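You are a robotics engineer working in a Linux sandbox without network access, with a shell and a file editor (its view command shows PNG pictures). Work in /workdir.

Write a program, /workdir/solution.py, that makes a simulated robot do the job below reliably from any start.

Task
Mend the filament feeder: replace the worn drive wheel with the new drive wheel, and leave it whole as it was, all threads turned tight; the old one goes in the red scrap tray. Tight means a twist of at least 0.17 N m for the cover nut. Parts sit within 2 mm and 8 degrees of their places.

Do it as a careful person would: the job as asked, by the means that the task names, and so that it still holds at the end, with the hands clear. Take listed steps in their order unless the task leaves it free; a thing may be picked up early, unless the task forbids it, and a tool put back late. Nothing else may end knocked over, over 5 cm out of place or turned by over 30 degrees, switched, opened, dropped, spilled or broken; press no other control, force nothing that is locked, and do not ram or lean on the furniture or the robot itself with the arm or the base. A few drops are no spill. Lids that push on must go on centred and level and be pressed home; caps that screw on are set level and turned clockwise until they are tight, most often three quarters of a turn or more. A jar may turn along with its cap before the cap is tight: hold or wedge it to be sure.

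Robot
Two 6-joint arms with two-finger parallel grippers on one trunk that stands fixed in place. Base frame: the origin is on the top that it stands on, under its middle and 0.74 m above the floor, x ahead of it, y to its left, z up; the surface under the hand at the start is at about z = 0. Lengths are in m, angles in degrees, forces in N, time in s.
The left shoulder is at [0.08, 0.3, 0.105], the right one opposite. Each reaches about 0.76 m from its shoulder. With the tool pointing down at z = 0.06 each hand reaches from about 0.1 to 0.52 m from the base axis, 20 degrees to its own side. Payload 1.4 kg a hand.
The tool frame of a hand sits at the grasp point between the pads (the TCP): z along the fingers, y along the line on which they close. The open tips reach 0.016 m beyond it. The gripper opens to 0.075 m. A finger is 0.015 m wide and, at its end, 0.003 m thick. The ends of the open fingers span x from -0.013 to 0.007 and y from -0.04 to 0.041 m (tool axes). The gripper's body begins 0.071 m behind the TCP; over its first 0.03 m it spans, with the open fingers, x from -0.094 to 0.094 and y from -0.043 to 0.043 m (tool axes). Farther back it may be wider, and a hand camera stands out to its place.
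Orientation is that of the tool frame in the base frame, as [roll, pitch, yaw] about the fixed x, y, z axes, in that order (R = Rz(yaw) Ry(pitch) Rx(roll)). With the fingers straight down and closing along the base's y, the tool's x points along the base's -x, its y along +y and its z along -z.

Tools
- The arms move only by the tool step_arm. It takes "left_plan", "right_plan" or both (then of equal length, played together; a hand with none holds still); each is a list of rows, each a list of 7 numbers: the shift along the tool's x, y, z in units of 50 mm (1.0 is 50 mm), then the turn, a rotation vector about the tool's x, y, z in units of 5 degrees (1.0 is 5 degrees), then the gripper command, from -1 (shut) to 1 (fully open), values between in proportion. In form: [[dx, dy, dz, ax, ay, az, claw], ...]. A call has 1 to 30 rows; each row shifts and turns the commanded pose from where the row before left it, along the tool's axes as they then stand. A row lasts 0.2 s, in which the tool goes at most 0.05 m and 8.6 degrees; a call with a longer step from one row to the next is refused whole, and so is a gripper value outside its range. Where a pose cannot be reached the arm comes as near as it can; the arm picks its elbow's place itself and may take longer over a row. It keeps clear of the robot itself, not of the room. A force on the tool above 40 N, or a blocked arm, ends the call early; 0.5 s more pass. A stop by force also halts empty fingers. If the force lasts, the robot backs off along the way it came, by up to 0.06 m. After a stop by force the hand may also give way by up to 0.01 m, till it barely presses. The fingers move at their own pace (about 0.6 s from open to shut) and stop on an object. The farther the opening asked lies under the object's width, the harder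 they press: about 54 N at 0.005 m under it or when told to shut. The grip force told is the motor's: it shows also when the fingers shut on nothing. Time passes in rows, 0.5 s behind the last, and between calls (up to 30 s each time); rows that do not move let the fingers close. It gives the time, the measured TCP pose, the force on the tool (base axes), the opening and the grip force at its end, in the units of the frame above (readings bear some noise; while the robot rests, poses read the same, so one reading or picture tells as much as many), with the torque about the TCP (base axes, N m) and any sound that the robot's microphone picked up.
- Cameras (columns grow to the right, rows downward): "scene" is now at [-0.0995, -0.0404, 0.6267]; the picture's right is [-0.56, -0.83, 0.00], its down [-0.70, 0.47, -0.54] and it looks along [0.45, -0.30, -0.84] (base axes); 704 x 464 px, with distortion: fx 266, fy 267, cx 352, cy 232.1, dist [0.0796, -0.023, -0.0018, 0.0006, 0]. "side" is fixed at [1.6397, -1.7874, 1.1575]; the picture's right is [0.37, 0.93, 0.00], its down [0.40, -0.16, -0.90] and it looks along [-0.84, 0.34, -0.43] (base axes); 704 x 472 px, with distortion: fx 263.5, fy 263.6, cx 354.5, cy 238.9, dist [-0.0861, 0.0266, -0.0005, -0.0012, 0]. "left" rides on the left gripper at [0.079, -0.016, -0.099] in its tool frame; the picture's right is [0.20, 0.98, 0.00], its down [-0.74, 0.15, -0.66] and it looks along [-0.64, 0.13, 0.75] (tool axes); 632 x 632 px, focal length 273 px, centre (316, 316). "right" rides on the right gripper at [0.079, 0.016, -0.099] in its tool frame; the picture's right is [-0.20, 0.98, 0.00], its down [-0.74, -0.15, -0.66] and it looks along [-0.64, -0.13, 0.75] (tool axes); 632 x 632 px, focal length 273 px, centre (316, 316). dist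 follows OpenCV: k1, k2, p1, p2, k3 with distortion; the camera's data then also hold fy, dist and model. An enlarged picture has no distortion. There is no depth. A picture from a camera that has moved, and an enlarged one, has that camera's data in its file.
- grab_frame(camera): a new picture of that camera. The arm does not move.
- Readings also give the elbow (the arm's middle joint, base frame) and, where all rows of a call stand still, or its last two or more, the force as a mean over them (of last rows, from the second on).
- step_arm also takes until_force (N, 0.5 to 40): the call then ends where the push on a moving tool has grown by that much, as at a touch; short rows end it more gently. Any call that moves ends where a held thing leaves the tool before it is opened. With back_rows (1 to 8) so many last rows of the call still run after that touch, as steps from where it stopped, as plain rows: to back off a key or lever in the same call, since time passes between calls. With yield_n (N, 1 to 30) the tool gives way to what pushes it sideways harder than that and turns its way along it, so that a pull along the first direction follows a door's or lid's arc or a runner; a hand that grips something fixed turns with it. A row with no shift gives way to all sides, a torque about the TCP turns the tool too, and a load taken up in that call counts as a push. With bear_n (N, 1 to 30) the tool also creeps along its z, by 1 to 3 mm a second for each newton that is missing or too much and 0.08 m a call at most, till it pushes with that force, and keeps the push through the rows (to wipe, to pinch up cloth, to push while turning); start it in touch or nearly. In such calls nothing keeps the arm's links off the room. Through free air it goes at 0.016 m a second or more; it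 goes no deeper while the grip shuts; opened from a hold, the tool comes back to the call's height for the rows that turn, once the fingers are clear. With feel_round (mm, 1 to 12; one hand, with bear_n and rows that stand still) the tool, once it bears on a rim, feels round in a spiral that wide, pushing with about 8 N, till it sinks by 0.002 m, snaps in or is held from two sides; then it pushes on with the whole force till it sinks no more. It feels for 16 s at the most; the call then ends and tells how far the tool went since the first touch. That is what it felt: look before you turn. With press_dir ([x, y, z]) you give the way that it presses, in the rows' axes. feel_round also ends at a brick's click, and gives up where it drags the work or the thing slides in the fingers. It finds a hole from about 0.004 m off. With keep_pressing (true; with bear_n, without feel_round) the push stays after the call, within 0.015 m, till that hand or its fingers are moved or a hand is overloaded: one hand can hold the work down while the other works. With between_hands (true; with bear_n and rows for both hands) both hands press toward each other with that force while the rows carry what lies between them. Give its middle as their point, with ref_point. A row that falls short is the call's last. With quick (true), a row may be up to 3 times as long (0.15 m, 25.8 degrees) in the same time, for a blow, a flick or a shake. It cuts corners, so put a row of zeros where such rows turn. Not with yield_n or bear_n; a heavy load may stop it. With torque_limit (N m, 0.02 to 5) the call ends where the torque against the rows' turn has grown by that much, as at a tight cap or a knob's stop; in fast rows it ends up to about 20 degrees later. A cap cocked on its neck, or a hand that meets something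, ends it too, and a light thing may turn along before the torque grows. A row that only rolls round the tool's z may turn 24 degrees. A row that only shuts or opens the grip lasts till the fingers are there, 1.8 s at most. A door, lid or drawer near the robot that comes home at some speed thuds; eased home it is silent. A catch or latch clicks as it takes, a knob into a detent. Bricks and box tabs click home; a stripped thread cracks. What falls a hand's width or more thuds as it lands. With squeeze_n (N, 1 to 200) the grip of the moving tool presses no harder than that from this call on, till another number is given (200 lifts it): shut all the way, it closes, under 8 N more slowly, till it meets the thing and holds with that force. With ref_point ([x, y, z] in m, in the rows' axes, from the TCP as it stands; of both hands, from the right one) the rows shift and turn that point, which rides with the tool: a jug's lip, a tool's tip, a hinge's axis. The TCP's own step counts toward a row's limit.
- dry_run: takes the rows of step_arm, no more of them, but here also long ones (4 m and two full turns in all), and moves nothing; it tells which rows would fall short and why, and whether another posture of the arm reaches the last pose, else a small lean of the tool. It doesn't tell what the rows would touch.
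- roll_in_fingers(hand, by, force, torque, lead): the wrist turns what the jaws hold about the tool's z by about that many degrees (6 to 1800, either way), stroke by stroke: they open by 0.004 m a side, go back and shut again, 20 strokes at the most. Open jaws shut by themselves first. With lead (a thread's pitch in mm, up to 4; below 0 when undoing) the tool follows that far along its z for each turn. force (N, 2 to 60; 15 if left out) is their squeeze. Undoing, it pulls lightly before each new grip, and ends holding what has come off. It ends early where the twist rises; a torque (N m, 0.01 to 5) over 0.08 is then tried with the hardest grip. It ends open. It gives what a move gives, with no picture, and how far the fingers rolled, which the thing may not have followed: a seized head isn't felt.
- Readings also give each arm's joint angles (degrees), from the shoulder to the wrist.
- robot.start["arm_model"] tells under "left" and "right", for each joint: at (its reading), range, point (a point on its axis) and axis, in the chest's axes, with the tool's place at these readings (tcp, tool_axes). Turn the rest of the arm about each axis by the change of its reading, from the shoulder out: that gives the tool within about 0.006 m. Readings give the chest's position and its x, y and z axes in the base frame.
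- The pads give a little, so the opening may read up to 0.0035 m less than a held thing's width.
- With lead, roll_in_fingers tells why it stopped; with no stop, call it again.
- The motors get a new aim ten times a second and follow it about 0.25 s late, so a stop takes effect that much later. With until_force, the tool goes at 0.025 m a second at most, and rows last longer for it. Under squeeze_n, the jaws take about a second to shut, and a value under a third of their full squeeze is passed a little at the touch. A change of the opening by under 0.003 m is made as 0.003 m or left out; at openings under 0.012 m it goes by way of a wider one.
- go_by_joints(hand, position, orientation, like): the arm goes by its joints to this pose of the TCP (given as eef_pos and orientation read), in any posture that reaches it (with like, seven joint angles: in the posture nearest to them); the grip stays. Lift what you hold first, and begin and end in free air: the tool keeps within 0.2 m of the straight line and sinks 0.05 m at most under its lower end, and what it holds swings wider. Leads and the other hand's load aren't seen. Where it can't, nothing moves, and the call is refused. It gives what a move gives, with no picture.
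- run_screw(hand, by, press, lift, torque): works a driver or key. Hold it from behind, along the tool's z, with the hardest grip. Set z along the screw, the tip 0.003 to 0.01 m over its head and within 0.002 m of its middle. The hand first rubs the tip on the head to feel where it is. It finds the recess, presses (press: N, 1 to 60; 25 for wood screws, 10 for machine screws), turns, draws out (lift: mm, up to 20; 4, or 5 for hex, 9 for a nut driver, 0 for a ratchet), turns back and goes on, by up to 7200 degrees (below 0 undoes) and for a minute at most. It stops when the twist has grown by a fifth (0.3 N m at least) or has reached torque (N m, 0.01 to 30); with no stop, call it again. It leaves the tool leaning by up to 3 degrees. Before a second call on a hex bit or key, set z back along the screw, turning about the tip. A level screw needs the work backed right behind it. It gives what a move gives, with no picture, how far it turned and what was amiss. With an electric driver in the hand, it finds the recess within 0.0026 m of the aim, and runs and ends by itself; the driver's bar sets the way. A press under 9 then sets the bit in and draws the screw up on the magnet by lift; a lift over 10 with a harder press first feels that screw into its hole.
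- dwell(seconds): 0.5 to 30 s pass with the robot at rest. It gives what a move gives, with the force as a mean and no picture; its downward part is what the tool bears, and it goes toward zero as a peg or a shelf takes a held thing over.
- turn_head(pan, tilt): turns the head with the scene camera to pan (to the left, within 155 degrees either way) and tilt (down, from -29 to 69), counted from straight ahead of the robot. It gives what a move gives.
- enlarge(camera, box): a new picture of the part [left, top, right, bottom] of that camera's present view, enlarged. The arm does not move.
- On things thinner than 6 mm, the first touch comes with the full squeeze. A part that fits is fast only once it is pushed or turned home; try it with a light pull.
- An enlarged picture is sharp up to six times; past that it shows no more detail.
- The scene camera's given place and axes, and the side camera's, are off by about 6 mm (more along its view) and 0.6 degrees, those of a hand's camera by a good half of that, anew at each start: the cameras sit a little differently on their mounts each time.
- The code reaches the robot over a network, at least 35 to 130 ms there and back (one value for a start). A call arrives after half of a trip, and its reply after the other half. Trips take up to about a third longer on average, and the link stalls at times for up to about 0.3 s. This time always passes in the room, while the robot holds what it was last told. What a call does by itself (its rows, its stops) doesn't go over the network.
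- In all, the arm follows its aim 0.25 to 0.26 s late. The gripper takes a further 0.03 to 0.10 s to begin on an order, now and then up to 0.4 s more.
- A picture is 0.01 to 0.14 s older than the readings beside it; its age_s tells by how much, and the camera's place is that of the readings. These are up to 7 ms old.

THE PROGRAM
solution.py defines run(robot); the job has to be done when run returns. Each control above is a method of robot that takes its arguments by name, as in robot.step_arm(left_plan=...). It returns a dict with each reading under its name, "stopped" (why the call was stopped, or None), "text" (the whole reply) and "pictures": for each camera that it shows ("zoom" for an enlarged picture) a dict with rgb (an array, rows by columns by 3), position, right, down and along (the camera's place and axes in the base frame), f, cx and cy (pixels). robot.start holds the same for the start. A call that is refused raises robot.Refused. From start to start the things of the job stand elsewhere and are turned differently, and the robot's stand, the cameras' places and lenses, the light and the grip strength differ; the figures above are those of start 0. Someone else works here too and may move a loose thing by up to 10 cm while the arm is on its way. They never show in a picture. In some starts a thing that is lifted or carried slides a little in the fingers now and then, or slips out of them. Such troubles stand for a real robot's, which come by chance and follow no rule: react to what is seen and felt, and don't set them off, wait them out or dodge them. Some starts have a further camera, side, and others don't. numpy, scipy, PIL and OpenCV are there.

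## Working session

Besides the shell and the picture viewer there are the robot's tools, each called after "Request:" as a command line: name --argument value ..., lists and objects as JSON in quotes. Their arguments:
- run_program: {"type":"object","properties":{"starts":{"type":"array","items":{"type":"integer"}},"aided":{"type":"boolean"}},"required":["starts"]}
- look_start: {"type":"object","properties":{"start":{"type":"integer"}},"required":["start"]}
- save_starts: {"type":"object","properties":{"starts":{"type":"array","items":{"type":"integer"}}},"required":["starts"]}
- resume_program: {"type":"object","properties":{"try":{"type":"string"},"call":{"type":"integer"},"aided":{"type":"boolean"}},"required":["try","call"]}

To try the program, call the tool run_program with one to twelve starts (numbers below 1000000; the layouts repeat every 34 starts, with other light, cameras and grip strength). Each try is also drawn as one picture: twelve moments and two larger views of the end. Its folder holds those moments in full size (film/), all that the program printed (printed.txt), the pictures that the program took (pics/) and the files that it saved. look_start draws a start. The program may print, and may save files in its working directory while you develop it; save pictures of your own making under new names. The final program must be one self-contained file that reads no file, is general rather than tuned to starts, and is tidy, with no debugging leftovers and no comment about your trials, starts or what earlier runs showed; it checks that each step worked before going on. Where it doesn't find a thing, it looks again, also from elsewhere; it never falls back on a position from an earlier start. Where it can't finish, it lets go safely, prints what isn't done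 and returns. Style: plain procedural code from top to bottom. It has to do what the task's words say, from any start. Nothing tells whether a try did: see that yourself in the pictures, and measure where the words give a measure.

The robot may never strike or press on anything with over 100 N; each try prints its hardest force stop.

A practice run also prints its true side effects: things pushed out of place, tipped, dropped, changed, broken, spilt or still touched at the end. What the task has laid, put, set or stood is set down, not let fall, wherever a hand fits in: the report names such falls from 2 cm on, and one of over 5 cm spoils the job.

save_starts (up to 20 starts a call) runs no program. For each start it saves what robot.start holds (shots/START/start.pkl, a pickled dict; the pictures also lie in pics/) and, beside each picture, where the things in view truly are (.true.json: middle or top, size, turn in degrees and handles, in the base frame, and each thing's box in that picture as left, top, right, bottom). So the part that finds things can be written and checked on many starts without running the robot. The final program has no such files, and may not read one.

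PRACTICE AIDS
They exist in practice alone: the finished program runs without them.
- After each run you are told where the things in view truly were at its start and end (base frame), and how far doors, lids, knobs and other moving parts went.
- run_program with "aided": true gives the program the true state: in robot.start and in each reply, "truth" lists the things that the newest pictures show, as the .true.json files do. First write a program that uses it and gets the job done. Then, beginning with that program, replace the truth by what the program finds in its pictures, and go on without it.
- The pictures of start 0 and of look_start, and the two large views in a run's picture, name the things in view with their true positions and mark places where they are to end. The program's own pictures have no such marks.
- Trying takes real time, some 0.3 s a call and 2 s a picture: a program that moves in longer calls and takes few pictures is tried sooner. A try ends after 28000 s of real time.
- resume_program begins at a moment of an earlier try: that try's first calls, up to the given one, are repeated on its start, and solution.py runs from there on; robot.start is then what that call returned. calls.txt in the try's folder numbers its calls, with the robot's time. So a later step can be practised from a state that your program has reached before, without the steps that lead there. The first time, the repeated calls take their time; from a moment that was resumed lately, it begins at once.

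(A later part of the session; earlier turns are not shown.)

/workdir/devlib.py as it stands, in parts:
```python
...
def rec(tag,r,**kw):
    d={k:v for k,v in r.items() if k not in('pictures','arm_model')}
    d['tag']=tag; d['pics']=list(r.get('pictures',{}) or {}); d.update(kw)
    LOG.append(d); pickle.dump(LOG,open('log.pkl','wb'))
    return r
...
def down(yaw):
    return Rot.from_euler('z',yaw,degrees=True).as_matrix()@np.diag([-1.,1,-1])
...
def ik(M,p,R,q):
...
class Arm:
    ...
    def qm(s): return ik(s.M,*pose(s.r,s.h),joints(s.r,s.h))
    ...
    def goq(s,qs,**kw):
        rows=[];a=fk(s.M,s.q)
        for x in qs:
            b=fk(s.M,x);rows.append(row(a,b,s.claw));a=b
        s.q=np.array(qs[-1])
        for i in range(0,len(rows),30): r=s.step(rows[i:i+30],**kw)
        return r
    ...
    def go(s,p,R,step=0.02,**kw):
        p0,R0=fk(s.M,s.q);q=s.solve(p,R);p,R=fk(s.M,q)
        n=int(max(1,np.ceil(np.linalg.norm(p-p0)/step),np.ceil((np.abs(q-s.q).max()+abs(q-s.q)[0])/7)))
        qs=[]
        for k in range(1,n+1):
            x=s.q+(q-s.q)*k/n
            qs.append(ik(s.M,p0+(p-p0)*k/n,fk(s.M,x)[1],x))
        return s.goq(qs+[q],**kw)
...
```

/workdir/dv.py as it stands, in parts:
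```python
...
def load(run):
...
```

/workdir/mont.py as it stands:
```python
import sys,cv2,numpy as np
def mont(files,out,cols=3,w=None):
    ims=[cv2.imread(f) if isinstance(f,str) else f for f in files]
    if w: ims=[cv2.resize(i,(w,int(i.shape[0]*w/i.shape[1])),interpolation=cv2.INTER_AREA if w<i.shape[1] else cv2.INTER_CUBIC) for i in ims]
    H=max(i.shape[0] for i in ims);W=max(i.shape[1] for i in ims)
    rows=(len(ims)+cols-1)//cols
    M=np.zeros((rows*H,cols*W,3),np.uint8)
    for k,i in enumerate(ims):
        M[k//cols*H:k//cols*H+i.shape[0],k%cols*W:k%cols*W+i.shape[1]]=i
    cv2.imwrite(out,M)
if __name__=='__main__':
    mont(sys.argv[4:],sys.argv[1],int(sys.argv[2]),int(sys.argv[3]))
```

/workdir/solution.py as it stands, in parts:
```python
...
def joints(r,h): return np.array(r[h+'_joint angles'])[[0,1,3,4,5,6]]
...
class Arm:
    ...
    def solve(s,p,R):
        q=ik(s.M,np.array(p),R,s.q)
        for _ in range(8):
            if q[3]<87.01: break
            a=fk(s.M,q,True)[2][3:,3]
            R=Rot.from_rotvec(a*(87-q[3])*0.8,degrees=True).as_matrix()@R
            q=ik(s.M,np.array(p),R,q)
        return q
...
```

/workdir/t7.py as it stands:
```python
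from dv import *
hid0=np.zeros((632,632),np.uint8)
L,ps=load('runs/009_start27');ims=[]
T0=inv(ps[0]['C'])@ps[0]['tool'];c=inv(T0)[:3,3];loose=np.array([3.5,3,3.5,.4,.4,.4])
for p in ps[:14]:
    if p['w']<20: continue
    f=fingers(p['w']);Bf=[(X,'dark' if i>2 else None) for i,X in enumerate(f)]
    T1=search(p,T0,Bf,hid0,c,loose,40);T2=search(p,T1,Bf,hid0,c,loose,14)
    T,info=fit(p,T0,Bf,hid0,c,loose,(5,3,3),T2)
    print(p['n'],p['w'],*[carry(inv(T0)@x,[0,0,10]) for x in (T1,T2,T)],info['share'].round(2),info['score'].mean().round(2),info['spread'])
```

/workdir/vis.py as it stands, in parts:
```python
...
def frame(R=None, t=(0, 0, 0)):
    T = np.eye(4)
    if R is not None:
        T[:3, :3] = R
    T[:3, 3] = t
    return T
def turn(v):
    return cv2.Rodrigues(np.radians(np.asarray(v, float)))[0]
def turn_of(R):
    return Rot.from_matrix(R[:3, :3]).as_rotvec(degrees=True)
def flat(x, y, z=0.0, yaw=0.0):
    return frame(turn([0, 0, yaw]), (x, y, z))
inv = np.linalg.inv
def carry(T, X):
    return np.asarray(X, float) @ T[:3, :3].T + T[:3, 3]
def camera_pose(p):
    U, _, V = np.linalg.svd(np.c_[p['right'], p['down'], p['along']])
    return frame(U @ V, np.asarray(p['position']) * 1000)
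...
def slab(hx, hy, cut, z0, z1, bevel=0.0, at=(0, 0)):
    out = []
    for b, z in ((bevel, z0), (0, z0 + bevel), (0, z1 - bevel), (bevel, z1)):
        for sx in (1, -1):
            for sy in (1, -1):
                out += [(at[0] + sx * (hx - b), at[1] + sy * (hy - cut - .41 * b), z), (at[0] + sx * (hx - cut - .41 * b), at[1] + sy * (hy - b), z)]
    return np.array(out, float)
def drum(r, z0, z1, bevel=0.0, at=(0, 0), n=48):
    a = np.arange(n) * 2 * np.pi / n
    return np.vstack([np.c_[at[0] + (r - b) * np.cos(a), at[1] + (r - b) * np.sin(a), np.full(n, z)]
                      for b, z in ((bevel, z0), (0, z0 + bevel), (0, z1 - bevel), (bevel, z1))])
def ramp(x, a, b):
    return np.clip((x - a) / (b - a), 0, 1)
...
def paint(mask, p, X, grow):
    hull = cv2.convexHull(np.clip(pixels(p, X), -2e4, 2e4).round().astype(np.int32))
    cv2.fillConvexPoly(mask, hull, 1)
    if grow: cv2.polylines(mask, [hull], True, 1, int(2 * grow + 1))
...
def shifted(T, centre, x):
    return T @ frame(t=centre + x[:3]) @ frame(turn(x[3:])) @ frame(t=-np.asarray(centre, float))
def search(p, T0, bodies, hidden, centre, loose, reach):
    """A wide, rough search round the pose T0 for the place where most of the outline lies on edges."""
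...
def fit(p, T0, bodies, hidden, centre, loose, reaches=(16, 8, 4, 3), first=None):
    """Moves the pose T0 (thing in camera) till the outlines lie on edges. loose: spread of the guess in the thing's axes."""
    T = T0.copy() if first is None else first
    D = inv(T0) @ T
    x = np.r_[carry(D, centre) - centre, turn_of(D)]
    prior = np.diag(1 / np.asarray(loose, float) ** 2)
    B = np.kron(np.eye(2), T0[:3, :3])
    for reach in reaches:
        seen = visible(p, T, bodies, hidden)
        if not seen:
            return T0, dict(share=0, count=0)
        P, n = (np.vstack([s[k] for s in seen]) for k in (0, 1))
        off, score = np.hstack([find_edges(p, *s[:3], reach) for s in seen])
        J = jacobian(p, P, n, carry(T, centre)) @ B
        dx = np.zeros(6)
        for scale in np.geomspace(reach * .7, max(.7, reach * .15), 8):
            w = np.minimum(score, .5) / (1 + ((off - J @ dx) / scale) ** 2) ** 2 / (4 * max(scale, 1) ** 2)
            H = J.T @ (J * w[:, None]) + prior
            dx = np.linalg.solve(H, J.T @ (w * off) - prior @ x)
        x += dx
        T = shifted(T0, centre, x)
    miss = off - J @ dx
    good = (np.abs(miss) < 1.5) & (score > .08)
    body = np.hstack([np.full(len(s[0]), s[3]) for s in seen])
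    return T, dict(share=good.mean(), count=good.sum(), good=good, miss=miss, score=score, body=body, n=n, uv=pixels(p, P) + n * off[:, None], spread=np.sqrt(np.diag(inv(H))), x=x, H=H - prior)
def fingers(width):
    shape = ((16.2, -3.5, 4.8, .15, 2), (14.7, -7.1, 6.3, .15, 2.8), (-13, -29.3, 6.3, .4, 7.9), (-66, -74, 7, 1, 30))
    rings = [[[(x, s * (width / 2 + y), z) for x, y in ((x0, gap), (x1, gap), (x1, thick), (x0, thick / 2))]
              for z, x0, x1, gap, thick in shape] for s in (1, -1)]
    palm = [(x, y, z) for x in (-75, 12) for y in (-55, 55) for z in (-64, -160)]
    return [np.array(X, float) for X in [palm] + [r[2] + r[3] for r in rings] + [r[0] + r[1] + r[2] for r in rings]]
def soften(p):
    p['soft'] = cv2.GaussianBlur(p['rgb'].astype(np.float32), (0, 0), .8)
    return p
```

```bash
cd /workdir; python3 - <<'E'
s=open('vis.py').read()
s=s.replace(" / (4 * max(scale, 1) ** 2)","")
open('vis.py','w').write(s)
E
python3 t7.py | cut -c1-150
cat devlib.py > solution.py; cat >> solution.py <<'E'
def run(robot):
    r=rec('start',robot.start,model=robot.start['arm_model']); h='right'
    A=Arm(robot,h)
    A.go([.35,-.3,.11],down(0))
    UP=np.array([.42,.85,.65,.5,.62,.5]);DN=np.array([.35,1.1,.85,.7,.62,.5])
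    rng=np.random.default_rng(0)
    # zero rows at the edge of the dead band
    A.goq([A.q+np.array([2,3,-3,2,2,2])]*2,tag='edge')
    for k in range(6): A.goq([A.q],tag='zero')
    for k in range(16): A.goq([A.q+np.array([1,1,-1,1,1,1])*.05],tag='tiny')
    for k in range(8): A.goq([A.q+np.array([1,1,-1,1,1,1])*.5*i/6 for i in range(1,7)],tag='slow')
    for k in range(5):
        p=np.array([.35,-.3,.11])+rng.uniform(-.004,.004,3)
        A.r=robot.go_by_joints(hand=h,position=p.tolist(),orientation=[180,0,180]);A.q=ik(A.M,p,down(0),A.q)
        rec('gbj',A.r,qc=A.q,qm=A.qm())
    for k in range(6): A.goq([A.q+np.array([1,1,-1,1,1,1])*2*(-1)**(k//2)]*2,tag='edge')
E
cat > sh1.py <<'E'
import pickle,numpy as np,sys
np.set_printoptions(suppress=True,linewidth=200)
for f in sys.argv[1:]:
  print(f);L=pickle.load(open(f+'/log.pkl','rb'))[1:]
  for a,d in zip(L,L[1:]):
    print(d['tag'].ljust(6),d['time'],np.round(d['qm']-d['qc'],2),np.round(d['qm']-a['qm'],2))
E
```

```text
3 74.89999999999999 [4.18 2.37 5.71] [4.48 2.21 5.76] [4.31 2.17 5.92] 0.99 1.02 [0.57 0.77 0.53 0.22 0.32 0.25]
5 74.89999999999999 [4.6  2.26 5.51] [4.39 2.11 6.08] [4.27 2.18 5.89] 0.99 1.03 [0.57 0.77 0.53 0.22 0.32 0.25]
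7 55.9 [4.6  2.24 5.96] [4.27 2.25 5.98] [4.26 2.21 5.9 ] 0.99 0.99 [0.61 0.7  0.58 0.21 0.34 0.26]
9 37.0 [4.63 2.46 4.97] [4.41 2.29 5.63] [4.08 2.22 6.29] 0.99 0.94 [0.64 0.63 0.69 0.21 0.35 0.28]
11 25.9 [4.36 2.25 6.33] [4.19 2.17 6.68] [4.02 2.16 6.72] 0.99 0.93 [0.69 0.61 0.88 0.23 0.36 0.3 ]
17 74.89999999999999 [4.41 2.36 6.16] [4.41 2.21 6.07] [4.26 2.16 6.02] 0.99 1.02 [0.57 0.77 0.53 0.22 0.32 0.25]
19 74.89999999999999 [4.35 2.27 5.72] [4.33 2.25 5.82] [4.22 2.17 5.95] 0.99 0.99 [0.62 0.85 0.6  0.25 0.35 0.28]
21 55.9 [4.3  2.19 6.39] [4.2  2.14 6.17] [4.16 2.19 6.1 ] 1.0 0.98 [0.64 0.78 0.66 0.25 0.36 0.3 ]
23 37.900000000000006 [4.86 2.45 4.79] [4.17 2.27 5.88] [3.95 2.13 6.38] 0.91 0.86 [0.74 0.77 1.09 0.32 0.37 0.33]
25 25.9 [4.99 2.4  5.57] [4.7  2.18 5.85] [4.26 2.13 7.01] 0.95 0.93 [0.79 0.74 1.12 0.31 0.37 0.32]
```

Request:
run_program --starts '[14]'

```text
start 14: the program ran to its end; ended at 45 s after 43 calls; force stops 0; side effects: none; picture: runs/010_start14/film.png
truly, at the start (base frame, m): new drive wheel middle [0.21, 0.195, 0.009], turned 121.0 degrees; feeder cover middle [0.298, 0.182, 0.074], turned -122.0 degrees; cover nut middle [0.323, 0.221, 0.085], turned -122.0 degrees; cover nut middle [0.274, 0.143, 0.085], turned -122.0 degrees; feed knob middle [0.298, 0.182, 0.089], turned -122.0 degrees; red scrap tray top [0.273, -0.004, 0.003], turned -129.0 degrees; notepad middle [0.347, -0.402, 0.004], turned -34.0 degrees; leaflet middle [0.531, 0.008, 0.133], turned -125.0 degrees; red scrap tray middle [0.273, -0.004, 0.015], turned -129.0 degrees; pen pot middle [0.199, -0.687, 0.049], turned -122.0 degrees
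truly, at the end (base frame, m): new drive wheel middle [0.21, 0.195, 0.009], turned 121.0 degrees; feeder cover middle [0.298, 0.182, 0.074], turned -122.0 degrees; cover nut middle [0.323, 0.221, 0.085], turned -122.0 degrees; cover nut middle [0.274, 0.143, 0.085], turned -122.0 degrees; feed knob middle [0.298, 0.182, 0.089], turned -122.0 degrees; red scrap tray top [0.273, -0.004, 0.003], turned -129.0 degrees; notepad middle [0.347, -0.402, 0.004], turned -34.0 degrees; leaflet middle [0.531, 0.008, 0.133], turned -125.0 degrees; red scrap tray middle [0.273, -0.004, 0.015], turned -129.0 degrees; pen pot middle [0.199, -0.687, 0.049], turned -122.0 degrees
```

```bash
cd /workdir; python3 sh1.py runs/010*
```

```text
runs/010_start14
edge   2.4 [-0.2  -1.17  1.28 -0.67 -0.44 -0.5 ] [ 1.58  0.84 -1.37  0.78  2.17  0.98]
zero   3.2 [-0.2  -1.12  1.17 -0.51 -0.44 -0.4 ] [ 0.    0.05 -0.11  0.16 -0.01  0.1 ]
zero   4.0 [-0.2  -1.12  1.17 -0.51 -0.44 -0.4 ] [0. 0. 0. 0. 0. 0.]
zero   4.8 [-0.2  -1.12  1.17 -0.51 -0.44 -0.4 ] [0. 0. 0. 0. 0. 0.]
zero   5.6 [-0.2  -1.12  1.17 -0.51 -0.44 -0.4 ] [0. 0. 0. 0. 0. 0.]
zero   6.4 [-0.2  -1.12  1.17 -0.51 -0.44 -0.4 ] [0. 0. 0. 0. 0. 0.]
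zero   7.2 [-0.2  -1.12  1.17 -0.51 -0.44 -0.4 ] [0. 0. 0. 0. 0. 0.]
tiny   8.0 [-0.25 -1.17  1.22 -0.56 -0.49 -0.45] [0. 0. 0. 0. 0. 0.]
tiny   8.8 [-0.3  -1.11  1.19 -0.64 -0.54 -0.5 ] [-0.    0.11 -0.08 -0.04  0.   -0.  ]
tiny   9.6 [-0.33 -1.15  1.26 -0.71 -0.6  -0.43] [ 0.02  0.    0.02 -0.02 -0.    0.12]
tiny   10.4 [-0.38 -1.2   1.31 -0.76 -0.65 -0.48] [0. 0. 0. 0. 0. 0.]
tiny   11.2 [-0.27 -1.03  1.23 -0.7  -0.51 -0.37] [ 0.16  0.22 -0.13  0.12  0.19  0.16]
tiny   12.0 [-0.27 -0.98  1.18 -0.64 -0.46 -0.37] [ 0.05  0.1  -0.1   0.11  0.1   0.05]
tiny   12.8 [-0.32 -1.03  1.23 -0.69 -0.51 -0.42] [0. 0. 0. 0. 0. 0.]
tiny   13.6 [-0.37 -1.08  1.28 -0.74 -0.56 -0.47] [0. 0. 0. 0. 0. 0.]
tiny   14.4 [-0.42 -1.13  1.33 -0.79 -0.61 -0.52] [0. 0. 0. 0. 0. 0.]
tiny   15.2 [-0.45 -1.2   1.32 -0.75 -0.66 -0.55] [ 0.02 -0.03 -0.06  0.08 -0.    0.02]
tiny   16.0 [-0.33 -1.02  1.   -0.46 -0.52 -0.53] [ 0.17  0.24 -0.37  0.34  0.19  0.07]
tiny   16.8 [-0.3  -0.97  0.99 -0.44 -0.48 -0.5 ] [ 0.08  0.1  -0.06  0.07  0.09  0.08]
tiny   17.6 [-0.35 -1.02  1.04 -0.49 -0.53 -0.55] [0. 0. 0. 0. 0. 0.]
tiny   18.5 [-0.42 -0.93  1.   -0.59 -0.58 -0.62] [-0.02  0.14 -0.09 -0.05  0.   -0.02]
tiny   19.3 [-0.47 -0.98  1.05 -0.64 -0.63 -0.67] [0. 0. 0. 0. 0. 0.]
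tiny   20.1 [-0.49 -1.05  1.1  -0.67 -0.68 -0.69] [ 0.03 -0.02  0.    0.02 -0.    0.03]
slow   21.9 [-0.36 -1.02  0.97 -0.5  -0.54 -0.25] [ 0.63  0.53 -0.63  0.67  0.64  0.93]
slow   23.7 [-0.24 -1.15  1.21 -0.76 -0.69 -0.24] [ 0.61  0.37 -0.26  0.24  0.36  0.51]
slow   25.5 [-0.37 -1.18  1.27 -0.75 -0.83 -0.47] [ 0.37  0.47 -0.44  0.51  0.35  0.27]
slow   27.3 [-0.38 -0.9   0.94 -0.54 -0.8  -0.58] [ 0.49  0.79 -0.82  0.7   0.53  0.39]
slow   29.1 [-0.28 -1.06  1.01 -0.55 -0.88 -0.38] [ 0.6   0.33 -0.43  0.49  0.42  0.7 ]
slow   30.9 [-0.12 -1.03  1.04 -0.43 -0.99 -0.32] [ 0.66  0.54 -0.47  0.62  0.4   0.56]
slow   32.7 [-0.25 -1.07  1.14 -0.49 -0.87 -0.45] [ 0.37  0.46 -0.4   0.44  0.62  0.38]
slow   34.5 [ 0.15 -1.11  1.3  -0.73 -0.69 -0.04] [ 0.9   0.46 -0.34  0.26  0.68  0.91]
gbj    35.4 [ 0.3   0.85 -0.79  1.47  1.67  1.4 ] [-6.97 -5.55  6.18 -5.36 -4.44 -5.67]
gbj    36.3 [-0.39  1.28 -0.62 -0.46  0.5  -0.29] [ 0.06 -0.74  0.04 -0.63 -1.17 -0.94]
gbj    37.1 [-0.27  0.19  0.06 -0.05  0.5  -0.17] [ 0.   -0.02  0.03 -0.01 -0.    0.  ]
gbj    37.9 [-0.37 -0.35 -0.2   0.75  0.5  -0.27] [ 0.02  0.09 -0.07 -0.02 -0.    0.02]
gbj    38.7 [ 0.36 -0.23  0.85 -0.32  0.5   0.46] [-0.34 -0.07 -0.03  0.2   0.   -0.34]
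edge   39.7 [-0.46 -0.86  0.97 -0.49 -0.72 -0.66] [ 1.18  1.36 -1.88  1.83  0.78  0.88]
edge   40.7 [-0.29 -1.08  1.3  -0.75 -0.66 -0.59] [ 2.18  1.78 -1.67  1.74  2.06  2.08]
edge   41.7 [ 0.48  0.85 -0.63  0.58  0.71  0.58] [-1.23 -0.07  0.07 -0.67 -0.63 -0.83]
edge   42.7 [ 0.43  1.28 -0.62  0.64  0.7   0.63] [-2.05 -1.57  2.01 -1.94 -2.01 -1.95]
edge   43.7 [-0.26 -0.64  0.89 -0.62 -0.63 -0.26] [ 1.31  0.08 -0.49  0.74  0.67  1.11]
edge   44.8 [-0.23 -1.    1.26 -0.9  -0.75 -0.73] [ 2.03  1.64 -1.64  1.72  1.88  1.53]
```

```bash
cd /workdir; cat > arm.py <<'E'
import itertools
from types import SimpleNamespace

S = SimpleNamespace()
JOINTS = [0, 1, 3, 4, 5, 6]
LAG_UP = np.array([.35, .95, .70, .60, .62, .50])
LAG_DOWN = np.array([.35, 1.10, 1.00, .65, .62, .50])
PLAY = np.array([.17, .08, .08, .15, .12, .25])
MOUNT = np.array([3.5, 3, 3.5, .4, .4, .4])

def chain(q):
    """Tool pose for the joint angles q, and its motion (mm, degrees) for a degree of each joint."""
    T, axes, points = np.eye(4), [], []
    for a, p, d in zip(S.axes, S.points, q - S.zero):
        axes.append(T[:3, :3] @ a)
        points.append(carry(T, p))
        R = turn(a * d)
        T = T @ frame(R, p - R @ p)
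    T = T @ S.tool0
    return T, np.vstack([np.radians(np.cross(axes, T[:3, 3] - np.array(points))).T, np.array(axes).T])
def gap(T, goal):
    return np.r_[goal[:3, 3] - T[:3, 3], turn_of(goal[:3, :3] @ T[:3, :3].T)]
def angles(goal, q):
    for _ in range(40):
        T, J = chain(q)
        e = gap(T, goal)
        if np.abs(e).max() < 1e-4:
            break
        d = np.linalg.solve(J.T @ J + 1e-4 * np.eye(6), J.T @ e)
        q = q + d * min(1, 20 / np.abs(d).max())
    return q
def take_arm(hand):
    start = S.start
    m = start['arm_model'][hand]
    chest = frame(np.array(start['chest axes']).T, np.array(start['chest position']) * 1000)
    S.hand = hand
    S.axes = np.array(m['axis'])[JOINTS] @ chest[:3, :3].T
    S.axes /= np.linalg.norm(S.axes, axis=1)[:, None]
    S.points = carry(chest, np.array(m['point'])[JOINTS] * 1000)
    S.zero, S.range = np.array(m['at'])[JOINTS], np.array(m['range'])[JOINTS]
    S.tool0 = chest @ frame(Rot.from_matrix(np.array(m['tool_axes']).T).as_matrix(), np.array(m['tcp']) * 1000)
    S.bias, S.play, S.lead = np.zeros(6), np.zeros(6), np.zeros(6)
    S.opening = 75.0
    note(start)
    S.mount0 = S.mount = inv(camera_pose(start['pictures'][hand])) @ chain(S.q)[0]
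def note(reply):
    h = S.hand
    S.reply = reply
    read = frame(Rot.from_euler('xyz', reply[h + '_orientation'], degrees=True).as_matrix(), np.array(reply[h + '_eef_pos']) * 1000)
    S.q = angles(read, np.array(reply[h + '_joint angles'])[JOINTS])
    S.width = reply[h + '_grip_width'] * 1000
    S.force = np.array(reply[h + '_contact_force'])
    S.torque = np.array(reply[h + '_wrist_torque'])
    return reply
def hand_pose(q=None):
    return chain((S.q if q is None else q) + S.bias + S.play)[0]
def posture(goal, near=None):
    """Motor angles for a true pose; where the wrist cannot bend so far, the tool leans outward."""
    q = (S.q if near is None else near) + S.bias + S.play
    for _ in range(12):
        q = angles(goal, q)
        over = (q - S.bias - S.play)[3] - (S.range[3, 1] - 1)
        if over < .03:
            break
        goal = frame(turn(-.45 * over * chain(q)[1][3:, 3]) @ goal[:3, :3], goal[:3, 3])
    return q - S.bias - S.play
def upright(point, yaw):
    """The pose with the fingers straight down and the tool's x (the camera's side) at this yaw."""
    return frame(turn([0, 0, yaw]) @ np.diag([1.0, -1, -1]), point)
def yaw_of(T):
    return np.degrees(np.arctan2(T[1, 0], T[0, 0]))
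def wrap(a, period=360):
    return (a + period / 2) % period - period / 2
def send(aims, **how):
    """Runs the motors' aims through these joint angles. S.lead is how far the aim is ahead of the joints."""
    before, last, rows = S.q, chain(S.q + S.lead)[0], []
    for q in aims:
        T = chain(q)[0]
        D = inv(last) @ T
        rows.append([round(float(v), 6) for v in (*D[:3, 3] / 50, *turn_of(D) / 5, S.opening / 37.5 - 1)])
        last = T
    for k in range(0, len(rows), 30):
        reply = note(S.robot.step_arm(**{S.hand + '_plan': rows[k:k + 30]}, **how))
        if reply['stopped']:
            break
    S.lead = np.zeros(6) if reply['stopped'] or 'bear_n' in how else aims[-1] - S.q
    return reply
def lag(step):
    return np.where(step > 0, LAG_UP, -LAG_DOWN) * ramp(np.abs(step), .02, .08)
def relearn(moved):
    sure = .5 * ramp(np.abs(moved), .1, .5)
    S.lead = np.clip((1 - sure) * S.lead + sure * lag(moved), -1.5 * LAG_DOWN, 1.5 * LAG_UP)
def travel(*goals, pace=20.0, **how):
    """Straight lines through the poses, with the joints' friction allowed for."""
    path = [S.q]
    for goal in goals:
        a, b = path[-1], posture(goal, path[-1])
        A, B = hand_pose(a), hand_pose(b)
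        n = int(max(np.linalg.norm(gap(A, B)[:3]) / pace, (abs(b - a)[0] + abs(b - a)[5] + abs(np.sum((b - a)[1:4]))) / 6.5)) + 1
        for w in np.arange(1, n + 1) / n:
            q = a + w * (b - a)
            path.append(posture(frame(hand_pose(q)[:3, :3], A[:3, 3] + w * (B - A)[:3, 3]), q))
    aims = [b + lag(b - a) for a, b in zip(path, path[1:])]
    reply = send([S.q + lag(path[1] - S.q) * .8] + aims + aims[-1:], **how)
    return reply
def settle(goal, tolerance, point=(0, 0, 10), tries=8):
    """Small corrections by as few joints as will do, till a point of the tool is where the goal puts it."""
    tolerance = np.asarray(tolerance, float)[[0, 0, 1, 2, 2, 3]]
    offset = frame(t=point)
    goal = hand_pose(posture(goal)) @ offset
    for k in range(tries + 1):
        T, J = chain(S.q + S.bias + S.play)
        J[:3] += np.radians(np.cross(J[3:].T, T[:3, :3] @ point)).T
        e, J = gap(T @ offset, goal) / tolerance, J / tolerance[:, None]
        if max(np.hypot(*e[:2]), np.hypot(*e[3:5]), abs(e[2]), abs(e[5])) < 1:
            return True
        if k == tries:
            return False
        options = []
        for use in itertools.product((0, 1), repeat=6):
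            step = np.linalg.solve((J * use).T @ (J * use) + .02 * np.eye(6), (J * use).T @ e)
            left = e - J @ step
            options.append((8 * np.sum(np.maximum(np.abs(left) - .5, 0)) + left @ left + .012 * np.sum((J * use) ** 2), step))
        step = min(options[1:], key=lambda o: o[0])[1]
        before = S.q
        lead = np.where((step * S.lead > 0) & (np.abs(S.lead) > .8 * np.abs(lag(step))), S.lead, .8 * lag(step))
        send([S.q + step + lead] * 2)
        relearn(S.q - before)
def grip(opening, **how):
    S.opening = opening
    return send([S.q + S.lead], **how)
def snap(box):
    p = S.robot.enlarge(camera=S.hand, box=[int(v) for v in box])['pictures']['zoom']
    p = soften(dict(p))
    p['q'], p['view'], p['width'] = S.q, S.mount @ inv(hand_pose()), S.width
    p['hidden'] = np.zeros(p['rgb'].shape[:2], np.uint8)
    for X in fingers(S.width):
        paint(p['hidden'], p, carry(S.mount, X), p['f'] / 110)
    return p
WIDE, NEAR, CLOSE = (86, 0, 546, 460), (146, 50, 486, 390), (216, 180, 416, 380)
HEART = np.array([0, 0, 80.0])
FRAME = [(slab(24, 10, 0, 40, 55, at=(38, -25)), None), (slab(58, 31.15, 8, 40.6, 42.1, .7), 'red'), (slab(24, 24, 0, 7, 36), None), (slab(75, 55, .5, 2.4, 7.2, .5), 'grey')]
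WHOLE = [(drum(16, 81, 97), None), (drum(12, 79, 91, at=(46, 0)), None), (drum(12, 79, 91, at=(-46, 0)), None), (slab(58, 22.1, 9, 70, 79, 1), 'orange')] + FRAME
def see_fingers(p):
    bodies = [(X, 'dark' if k > 2 else None) for k, X in enumerate(fingers(p['width']))]
    eye, clear = inv(S.mount0)[:3, 3], np.zeros_like(p['hidden'])
    T = search(p, search(p, S.mount0, bodies, clear, eye, MOUNT, 36), bodies, clear, eye, MOUNT, 12)
    T, info = fit(p, S.mount0, bodies, clear, eye, MOUNT, (5, 3, 3), T)
    if info['share'] > .85:
        S.finger_views.append(info)
        S.mount = T
    return info
def play_motion(q):
    T, J = chain(q + S.bias)
    J[:3] += np.radians(np.cross(J[3:].T, carry(S.feeder, HEART) - T[:3, 3])).T
    return np.kron(np.eye(2), S.feeder[:3, :3].T) @ J
def calibrate():
    """Joint offsets, the camera's seat and the feeder's place that best explain all views so far."""
    eye = inv(S.mount0)[:3, 3]
    weights = []
    for q, T, H in S.views:
        J = play_motion(q) * PLAY
        weights.append(inv(np.linalg.cholesky(inv(H / 4 + 1e-4 * np.eye(6)) + J @ J.T)))
    def misfit(x):
        mount, feeder = shifted(S.mount0, eye, x[6:12]), S.feeder0 @ flat(*x[12:])
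        out = [x / np.r_[[2] * 6, MOUNT, 10, 10, 1, 3]]
        out += [np.linalg.cholesky(v['H'] + 1e-6 * np.eye(6)).T @ (x[6:12] - v['x']) / np.sqrt(len(S.finger_views)) for v in S.finger_views]
        for (q, T, _), W in zip(S.views, weights):
            D = inv(mount @ inv(chain(q + x[:6])[0]) @ feeder) @ T
            out.append(W @ np.r_[carry(D, HEART) - HEART, turn_of(D)])
        return np.hstack(out)
    for _ in range(3):
        r = misfit(S.fitted)
        J = np.array([(misfit(S.fitted + d) - r) / .01 for d in .01 * np.eye(16)]).T
        S.fitted = S.fitted - np.linalg.lstsq(J, r, rcond=None)[0]
    x = S.fitted
    S.bias, S.mount, S.feeder, S.play = x[:6], shifted(S.mount0, eye, x[6:12]), S.feeder0 @ flat(*x[12:]), np.zeros(6)
def take_up_play(T, H):
    S.play = np.zeros(6)
    D = inv(S.mount @ inv(hand_pose()) @ S.feeder) @ T
    J = play_motion(S.q)
    S.play = -np.linalg.solve(J.T @ H @ J + np.diag(.5 / PLAY ** 2), J.T @ H @ np.r_[carry(D, HEART) - HEART, turn_of(D)])
def see_feeder(p, bodies, rough=False, learn=False):
    guess = S.mount @ inv(hand_pose()) @ S.feeder
    loose = np.array([10, 10, 8, 3.5, 3.5, 4]) if rough else np.array([2, 2, 2, .5, .5, .6])
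    T = guess
    for reach in (70, 40, 16) if rough else (20,):
        T = search(p, T, bodies, p['hidden'], HEART, loose, reach)
    T, info = fit(p, guess, bodies, p['hidden'], HEART, loose, (6, 4, 3), T)
    if info['share'] > .7:
        if learn:
            S.views.append((S.q, T, info['H']))
            calibrate()
        take_up_play(T, info['H'])
    log('feeder', round(info['share'], 2), info['count'], info['x'], 'play', S.play)
    return info['share'] > .7
E
cat > harness.py <<'E'
import pickle, os, time as _time
np.set_printoptions(suppress=True, linewidth=220, precision=2)
DEV = SimpleNamespace(n=0, log=[])
def log(*a):
    with open('dev.txt', 'a') as f:
        print(f'[{DEV.n}]', *[round(float(x), 2) if isinstance(x, (float, np.floating)) else x for x in a], file=f)
def _state():
    return {k: v for k, v in vars(S).items() if k not in ('robot', 'start', 'reply')}
class Spy:
    def __init__(s, robot): s.r = robot; s.start = robot.start; s.Refused = robot.Refused
    def __getattr__(s, name):
        def f(**kw):
            DEV.n += 1
            try: r = getattr(s.r, name)(**kw)
            except s.r.Refused as e:
                log('REFUSED', name, e); raise
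            d = {k: v for k, v in r.items() if k != 'pictures'}
            d.update(n=DEV.n, name=name, kw=kw)
            for c, p in (r.get('pictures') or {}).items():
                d['cam'] = {k: v for k, v in p.items() if k != 'rgb'}; d['file'] = f'pics/{DEV.n:03d}_{c}.png'
                d['S'] = {k: v for k, v in _state().items() if k not in ('views', 'finger_views', 'free')}
            with open('log.pks', 'ab') as fh: pickle.dump(d, fh)
            if r.get('stopped'): log('STOPPED', name, r['stopped'])
            extra = [l for l in r.get('text', '').split('\n') if not l.startswith(('time:', 'left_', 'right_', 'chest', 'head pan', 'left joints allow', 'right joints allow')) and 'it has an f' not in l and l]
            if extra and name not in ('enlarge', 'grab_frame'): log('TEXT', name, extra)
            return r
        return f
def checkpoint(tag):
    pickle.dump((DEV.n, _state()), open(f'state_{tag}.pkl', 'wb')); log('CHECKPOINT', tag)
def restore(robot, path):
    DEV.n, d = pickle.load(open(path, 'rb')); vars(S).update(d); S.robot = Spy(robot); note(robot.start)
def truth(*names):
    F = S.trueF
    out = []
    for t in S.robot.grab_frame(camera=S.hand).get('truth', []):
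        if 'centre' in t and any(n in t['name'] for n in names):
            out.append((t['name'], carry(inv(F), np.array(t['centre']) * 1e3).round(1).tolist(), round(wrap(t['yaw'] - yaw_of(F))), t['tilt'], t['size']))
    log('TRUTH', out)
def rel():
    T = inv(S.feeder) @ hand_pose()
    return f"tip {carry(T,[0,0,10])} lean {np.degrees(T[:2,2])} yaw {yaw_of(T):.1f} w {S.width:.1f} F {S.force} M {S.torque} lead {S.lead} j6 {S.q[5]:.0f}"
E
cat > exp.py <<'E'
def at(x, y, z, yaw):
    return S.feeder @ upright((x, y, z), yaw)
def run(robot):
    S.robot = Spy(robot); S.start = robot.start
    t = [t for t in robot.start['truth'] if t['name'] == 'feeder cover'][0]
    S.trueF = S.feeder = S.feeder0 = flat(t['centre'][0] * 1e3, t['centre'][1] * 1e3, 0, t['yaw'])
    take_arm('left' if t['centre'][1] > 0 else 'right')
    S.views, S.finger_views, S.fitted = [], [], np.zeros(16)
    T = hand_pose(); T[2, 3] = 140; travel(T)
    log(see_fingers(snap(NEAR))['share'])
    for k, yaw in enumerate((-70, 0, -150)):
        travel(at(0, 0, 138, yaw))
        p = snap(WIDE if k == 0 else NEAR)
        see_feeder(p, WHOLE, True, True); log(S.fitted, rel())
    S.opening = 46
    travel(at(0, 0, 120, -110)); see_feeder(snap(NEAR), WHOLE, False, True); log(rel())
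    log(settle(at(0, 0, 118, -110), (.7, 1.5, .6, 1.5)), rel())
    travel(at(0, 0, 99, -110), pace=6); log(rel())
    log(settle(at(0, 0, 99, -110), (.7, 1, .6, 1.5)), rel())
    see_feeder(snap(NEAR), WHOLE); log(rel())
    checkpoint('knob')
    grip(0); log(rel()); snap(CLOSE)
    for k in range(6):
        send([posture(flat(0, 0, 5) @ hand_pose(S.q + S.lead))] * 2); log(rel())
    truth('knob'); see_feeder(snap(NEAR), WHOLE)
    travel(at(-70, -95, 120, -110)); travel(at(-70, -95, 25, -110)); log(settle(at(-70, -95, 24, -110), (2, 1.5, .6, 1.5)), rel())
    travel(at(-70, -95, 16, -110), pace=3); log(rel())
    grip(46); travel(at(-70, -95, 60, -110)); snap(CLOSE); truth('knob')
    S.opening = 36
    travel(at(-70, -95, 120, -110), at(-46, 0, 120, -70)); see_feeder(snap(NEAR), WHOLE, False, True); snap((150,180,350,380))
    log(settle(at(-46, 0, 112, -70), (.7, 1.5, .6, 1.5)), rel())
    travel(at(-46, 0, 97.5, -70), pace=6); log(rel())
    log(settle(at(-46, 0, 97.5, -70), (.6, .8, .6, 1.5)), rel())
    see_feeder(snap(NEAR), WHOLE); log(rel())
    checkpoint('nut')
    r = note(S.robot.roll_in_fingers(hand=S.hand, by=-1800, force=40, lead=-1.5)); S.lead = np.zeros(6); log(r['time'], rel())
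    truth('nut'); snap(CLOSE)
    checkpoint('nut2')
E
cat > build.sh <<'E'
#!/bin/bash
cd /workdir; cat vis.py arm.py harness.py ${1:-exp.py} > solution.py; python3 -m py_compile solution.py
E
chmod +x build.sh; ./build.sh
```

```text
(no output)
```

Request:
run_program --starts '[8]' --aided true

```text
start 8: the program ran to its end; ended at 124 s after 53 calls; force stops 3, the hardest at 42 N; side effects: none; picture: runs/011_start8/film.png
truly, at the start (base frame, m): new drive wheel middle [0.178, -0.183, 0.009], turned 110.0 degrees; feeder cover middle [0.296, -0.142, 0.074], turned -81.0 degrees; cover nut middle [0.289, -0.097, 0.085], turned -81.0 degrees; cover nut middle [0.303, -0.188, 0.085], turned -81.0 degrees; feed knob middle [0.296, -0.142, 0.089], turned -81.0 degrees; worn drive wheel middle [0.296, -0.142, 0.051], turned -81.0 degrees; red scrap tray top [0.364, -0.352, 0.003], turned -87.0 degrees; red scrap tray middle [0.364, -0.352, 0.015], turned -87.0 degrees; masking tape middle [0.588, 0.429, 0.013], turned -81.0 degrees; leaflet middle [0.592, -0.117, 0.133], turned -79.0 degrees; notepad middle [0.713, -0.554, 0.004], turned 7.0 degrees
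truly, at the end (base frame, m): new drive wheel middle [0.178, -0.183, 0.009], turned 110.0 degrees; ball bearing middle [0.296, -0.142, 0.065], turned -81.0 degrees; feeder cover middle [0.296, -0.142, 0.074], turned -81.0 degrees; cover nut middle [0.289, -0.097, 0.086], turned 17.0 degrees; cover nut middle [0.303, -0.188, 0.085], turned -81.0 degrees; feed knob middle [0.19, -0.091, 0.008], turned -80.0 degrees; worn drive wheel middle [0.296, -0.142, 0.051], turned -81.0 degrees; red scrap tray top [0.364, -0.352, 0.003], turned -87.0 degrees; masking tape middle [0.588, 0.429, 0.013], turned -81.0 degrees; red scrap tray middle [0.364, -0.352, 0.015], turned -87.0 degrees; leaflet middle [0.592, -0.117, 0.133], turned -79.0 degrees
```

```bash
cd /workdir; cat runs/011*/dev.txt; ls runs/011*/pics/*.png | xargs -n1 basename | tr '\n' ' '
```

```text
[2] 0.98
[4] feeder 0.95 203 [-4.84 -3.83 -0.6  -1.11  2.91 -2.06] play [ 0.03  0.   -0.01  0.01  0.04  0.03]
[4] [ 0.79  0.04 -0.2   0.22  2.97 -0.37 -1.53 -2.53  3.35  0.1   0.06 -0.07  2.53 -0.88 -0.02 -0.91] tip [  2.2    3.04 127.2 ] lean [2.57 1.41] yaw -67.8 w 75.0 F [0.6 0.3 0.6] M [0.02 0.02 0.  ] lead [ 0.34 -0.89  0.12 -0.07  0.5   0.59] j6 4
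[6] feeder 0.95 405 [ 0.64  0.03  0.41 -0.11  0.03  0.05] play [ 0.04  0.01  0.03 -0.03  0.    0.06]
[6] [ 0.79 -0.05 -0.07  0.08  2.98 -0.6  -1.34 -2.68  3.45  0.06 -0.03 -0.1   3.03 -0.68 -0.01 -0.68] tip [ -1.02  -1.34 127.91] lean [-0.22  0.07] yaw -0.3 w 75.0 F [1.2 0.6 0.6] M [ 0.    0.01 -0.03] lead [ 0.26 -0.87  0.53 -0.3  -0.5  -0.88] j6 -56
[8] feeder 0.99 435 [-0.12  1.78 -0.6   0.25  0.22 -0.34] play [ 0.09 -0.02 -0.03  0.12  0.02 -0.14]
[8] [ 0.76  0.05 -0.21  0.27  2.97 -1.18 -1.46 -3.02  3.23 -0.06  0.07 -0.18  3.53 -0.24 -0.04 -0.32] tip [  1.61  -2.11 129.03] lean [ 0.1  -0.04] yaw -149.3 w 75.0 F [1.2 1.4 0.3] M [ 0.03 -0.01  0.03] lead [-0.12 -0.81  0.5  -0.47 -0.08  0.98] j6 76
[10] feeder 0.99 345 [-1.43 -1.1  -0.14 -0.11  0.    0.31] play [-0.16 -0.03 -0.03  0.03  0.05 -0.09]
[10] tip [  2.36   2.18 109.97] lean [-0.01  0.11] yaw -110.6 w 46.0 F [-1.2 -1.7 -0.8] M [-0.04  0.01  0.01] lead [ 0.62  0.81 -0.87 -0.64  0.   -0.59] j6 40
[11] True tip [ -0.68   0.07 108.89] lean [ 0.2 -0.2] yaw -109.6 w 46.0 F [0.3 0.5 0.5] M [0.01 0.01 0.01] lead [ 0.38  0.76  0.78 -0.1  -0.1   0.11] j6 40
[12] tip [ 0.41  0.28 89.97] lean [ 0.05 -0.03] yaw -110.0 w 46.0 F [1.3 0.5 1.1] M [-0.03  0.01  0.  ] lead [-0.13 -0.04  0.97 -0.91 -0.15  0.16] j6 40
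[12] True tip [ 0.41  0.28 89.97] lean [ 0.05 -0.03] yaw -110.0 w 46.0 F [1.3 0.5 1.1] M [-0.03  0.01  0.  ] lead [-0.13 -0.04  0.97 -0.91 -0.15  0.16] j6 40
[13] feeder 1.0 354 [ 1.28  0.61 -0.14  0.02 -0.03 -0.34] play [ 0.11 -0.03 -0.06  0.06  0.   -0.17]
[13] tip [-0.85 -0.33 90.1 ] lean [ 0.   -0.04] yaw -109.7 w 46.0 F [1.3 0.5 1.1] M [-0.03  0.01  0.  ] lead [-0.13 -0.04  0.97 -0.91 -0.15  0.16] j6 40
[13] CHECKPOINT knob
[14] tip [ 0.08 -0.36 90.42] lean [0.13 0.01] yaw -109.7 w 31.0 F [1.6 0.6 3. ] M [0.03 0.01 0.04] lead [-0.05  0.05  0.95 -0.98 -0.29  0.24] j6 40
[16] tip [-0.04 -0.64 90.54] lean [ 0.23 -0.03] yaw -109.6 w 31.0 F [ 1.4 -1.5  2.3] M [ 0.01 -0.05  0.04] lead [-0.15 -0.09 -0.    0.05 -0.37  0.25] j6 40
[17] tip [-0.15 -1.44 90.74] lean [ 0.28 -0.15] yaw -109.6 w 31.0 F [ 0.3 -0.2 -1. ] M [ 0.02 -0.03  0.07] lead [-0.22 -0.15 -1.04  1.01 -0.38  0.18] j6 40
[18] tip [ 0.65 -1.6  91.03] lean [ 0.25 -0.25] yaw -109.7 w 31.0 F [-1.7 -0.7 -5.5] M [ 0.04 -0.04  0.04] lead [-0.04 -0.19 -2.08  2.01 -0.31  0.26] j6 40
[19] tip [ 0.65 -1.73 91.24] lean [ 0.31 -0.38] yaw -109.7 w 31.0 F [ -2.8  -0.6 -10.3] M [ 0.05 -0.04  0.01] lead [-0.06 -0.35 -3.01  2.95 -0.33  0.25] j6 40
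[20] TEXT step_arm ['heard: pop']
[20] tip [ -0.8    0.15 104.93] lean [ 0.21 -0.34] yaw -109.6 w 31.0 F [ 0.8 -0.4 -1.1] M [-0.01 -0.03  0.04] lead [-0.17 -0.61 -0.71  0.99 -0.25  0.24] j6 40
[21] tip [  0.48  -2.82 108.64] lean [ 0.47 -1.08] yaw -109.6 w 31.0 F [-1.  -0.1 -1.3] M [ 0.02 -0.01  0.01] lead [-0.12 -0.64 -1.09  0.61 -0.25  0.3 ] j6 40
[22] TRUTH [('feed knob', [0.7, -2.1, 107.0], 0, 1, [0.032, 0.032, 0.016])]
[23] feeder 0.99 332 [ 0.12 -0.66  0.63 -0.04  0.02  0.1 ] play [ 0.09  0.04 -0.02 -0.1   0.02 -0.09]
[27] STOPPED step_arm stopped in row 2 (right hand): the force on the tool passed its limit at 42 N (the readings are from after the stop); the commanded pose is now the measured one
[27] TEXT step_arm ['stops so far: 1, the hardest at 42 N', 'stopped in row 2 (right hand): the force on the tool passed its limit at 42 N (the readings are from after the stop); the commanded pose is now the measured one']
[28] TEXT step_arm ['stops so far: 1, the hardest at 42 N']
[29] TEXT step_arm ['stops so far: 1, the hardest at 42 N']
[30] STOPPED step_arm stopped in row 2 (right hand): the force on the tool passed its limit at 41 N (the readings are from after the stop); the commanded pose is now the measured one
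[30] TEXT step_arm ['stops so far: 2, the hardest at 42 N', 'stopped in row 2 (right hand): the force on the tool passed its limit at 41 N (the readings are from after the stop); the commanded pose is now the measured one']
[31] TEXT step_arm ['stops so far: 2, the hardest at 42 N']
[32] TEXT step_arm ['stops so far: 2, the hardest at 42 N']
[33] STOPPED step_arm stopped in row 2 (right hand): the force on the tool passed its limit at 41 N (the readings are from after the stop); the commanded pose is now the measured one
[33] TEXT step_arm ['stops so far: 3, the hardest at 42 N', 'stopped in row 2 (right hand): the force on the tool passed its limit at 41 N (the readings are from after the stop); the commanded pose is now the measured one']
[33] False tip [-69.41 -98.32  29.36] lean [-0.28  0.57] yaw -109.8 w 31.0 F [-1.3 -1.1  2. ] M [-0.01 -0.21 -0.01] lead [ 0.   -0.55 -0.11  0.16  0.    0.  ] j6 62
[34] TEXT step_arm ['stops so far: 3, the hardest at 42 N']
[34] tip [-68.54 -98.61  25.37] lean [0.21 0.16] yaw -109.8 w 31.0 F [-11.6  -4.2  25.4] M [ 0.22 -3.01 -0.36] lead [-0.69  3.54  2.81 -5.36 -0.26 -0.39] j6 62
[35] TEXT step_arm ['stops so far: 3, the hardest at 42 N']
[36] TEXT step_arm ['stops so far: 3, the hardest at 42 N']
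[38] TRUTH [('feed knob', [-67.0, -96.7, 8.0], 1, 0, [0.032, 0.032, 0.016])]
[39] TEXT step_arm ['stops so far: 3, the hardest at 42 N']
[40] feeder 1.0 295 [ 0.38 -0.08  0.02 -0.27 -0.01 -0.  ] play [ 0.12 -0.02  0.02 -0.18  0.09 -0.02]
[42] TEXT step_arm ['stops so far: 3, the hardest at 42 N']
[43] TEXT step_arm ['stops so far: 3, the hardest at 42 N']
[44] TEXT step_arm ['stops so far: 3, the hardest at 42 N']
[44] True tip [-46.06   0.12 101.5 ] lean [-0.04  0.38] yaw -70.0 w 35.9 F [ 1.6  1.2 -0.2] M [ 0.04 -0.02  0.  ] lead [-0.07 -1.44 -0.01  0.03 -0.06  0.54] j6 12
[45] TEXT step_arm ['stops so far: 3, the hardest at 42 N']
[45] tip [-45.93  -0.77  84.97] lean [ 0.4  -0.31] yaw -70.1 w 35.9 F [ 0.2 -0.1  2.4] M [-0.04  0.02  0.03] lead [-0.18  0.6   0.5  -0.58 -0.51 -0.21] j6 12
[46] TEXT step_arm ['stops so far: 3, the hardest at 42 N']
[47] TEXT step_arm ['stops so far: 3, the hardest at 42 N']
[48] TEXT step_arm ['stops so far: 3, the hardest at 42 N']
[49] TEXT step_arm ['stops so far: 3, the hardest at 42 N']
[49] True tip [-46.19   0.09  87.31] lean [0.09 0.3 ] yaw -69.6 w 35.9 F [-0.1  0.7  0.4] M [-0.01  0.    0.  ] lead [-0.   -0.07  0.03 -0.    0.   -0.45] j6 12
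[50] feeder 1.0 294 [-0.95  0.56 -0.06  0.1   0.03  0.01] play [ 0.01 -0.01  0.07 -0.05  0.06 -0.11]
[50] tip [-45.32  -0.32  87.15] lean [0.16 0.12] yaw -69.6 w 35.9 F [-0.1  0.7  0.4] M [-0.01  0.    0.  ] lead [-0.   -0.07  0.03 -0.    0.   -0.45] j6 12
[50] CHECKPOINT nut
[51] TEXT roll_in_fingers ['stops so far: 3, the hardest at 42 N', 'fingers rolled: -471.0', 'strokes: 5']
[51] 123.9 tip [-44.25  -0.93  87.73] lean [ 1.96 -2.74] yaw 38.1 w 75.0 F [-0.3 -0.3 -1.3] M [0.02 0.01 0.  ] lead [0. 0. 0. 0. 0. 0.] j6 -86
[52] TRUTH [('cover nut', [-45.5, 0.1, 86.0], 98, 0, [0.024, 0.024, 0.012]), ('cover nut', [46.5, -0.3, 85.0], 0, 0, [0.024, 0.024, 0.012])]
[53] CHECKPOINT nut2
000_left.png 000_right.png 000_scene.png 000_side.png 002_zoom.png 004_zoom.png 007_zoom.png 010_zoom.png 012_zoom.png 016_zoom.png 018_zoom.png 026_right.png 027_zoom.png 044_zoom.png 045_right.png 048_zoom.png 049_zoom.png 059_zoom.png 062_right.png 063_zoom.png 
```

```bash
cd /workdir
python3 - <<'E'
s=open('/workdir/harness.py').read()
s=s.replace("d['file'] = f'pics/{DEV.n:03d}_{c}.png'","d['file'] = f'c{DEV.n:03d}.png'; cv2.imwrite(d['file'], p['rgb'][..., ::-1], [cv2.IMWRITE_PNG_COMPRESSION, 1])")
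s=s.replace("('time:', ","('time:', 'stops so far', 'stopped in', ")
open('/workdir/harness.py','w').write(s)
E
cd runs/011*/; tail -4 calls.txt; cd pics; python3 /workdir/mont.py /workdir/v/a.png 3 600 018_zoom.png 048_zoom.png 063_zoom.png
```

```text
50 59.7 s enlarge
51 123.9 s roll_in_fingers
52 124.0 s grab_frame
53 124.1 s enlarge
```

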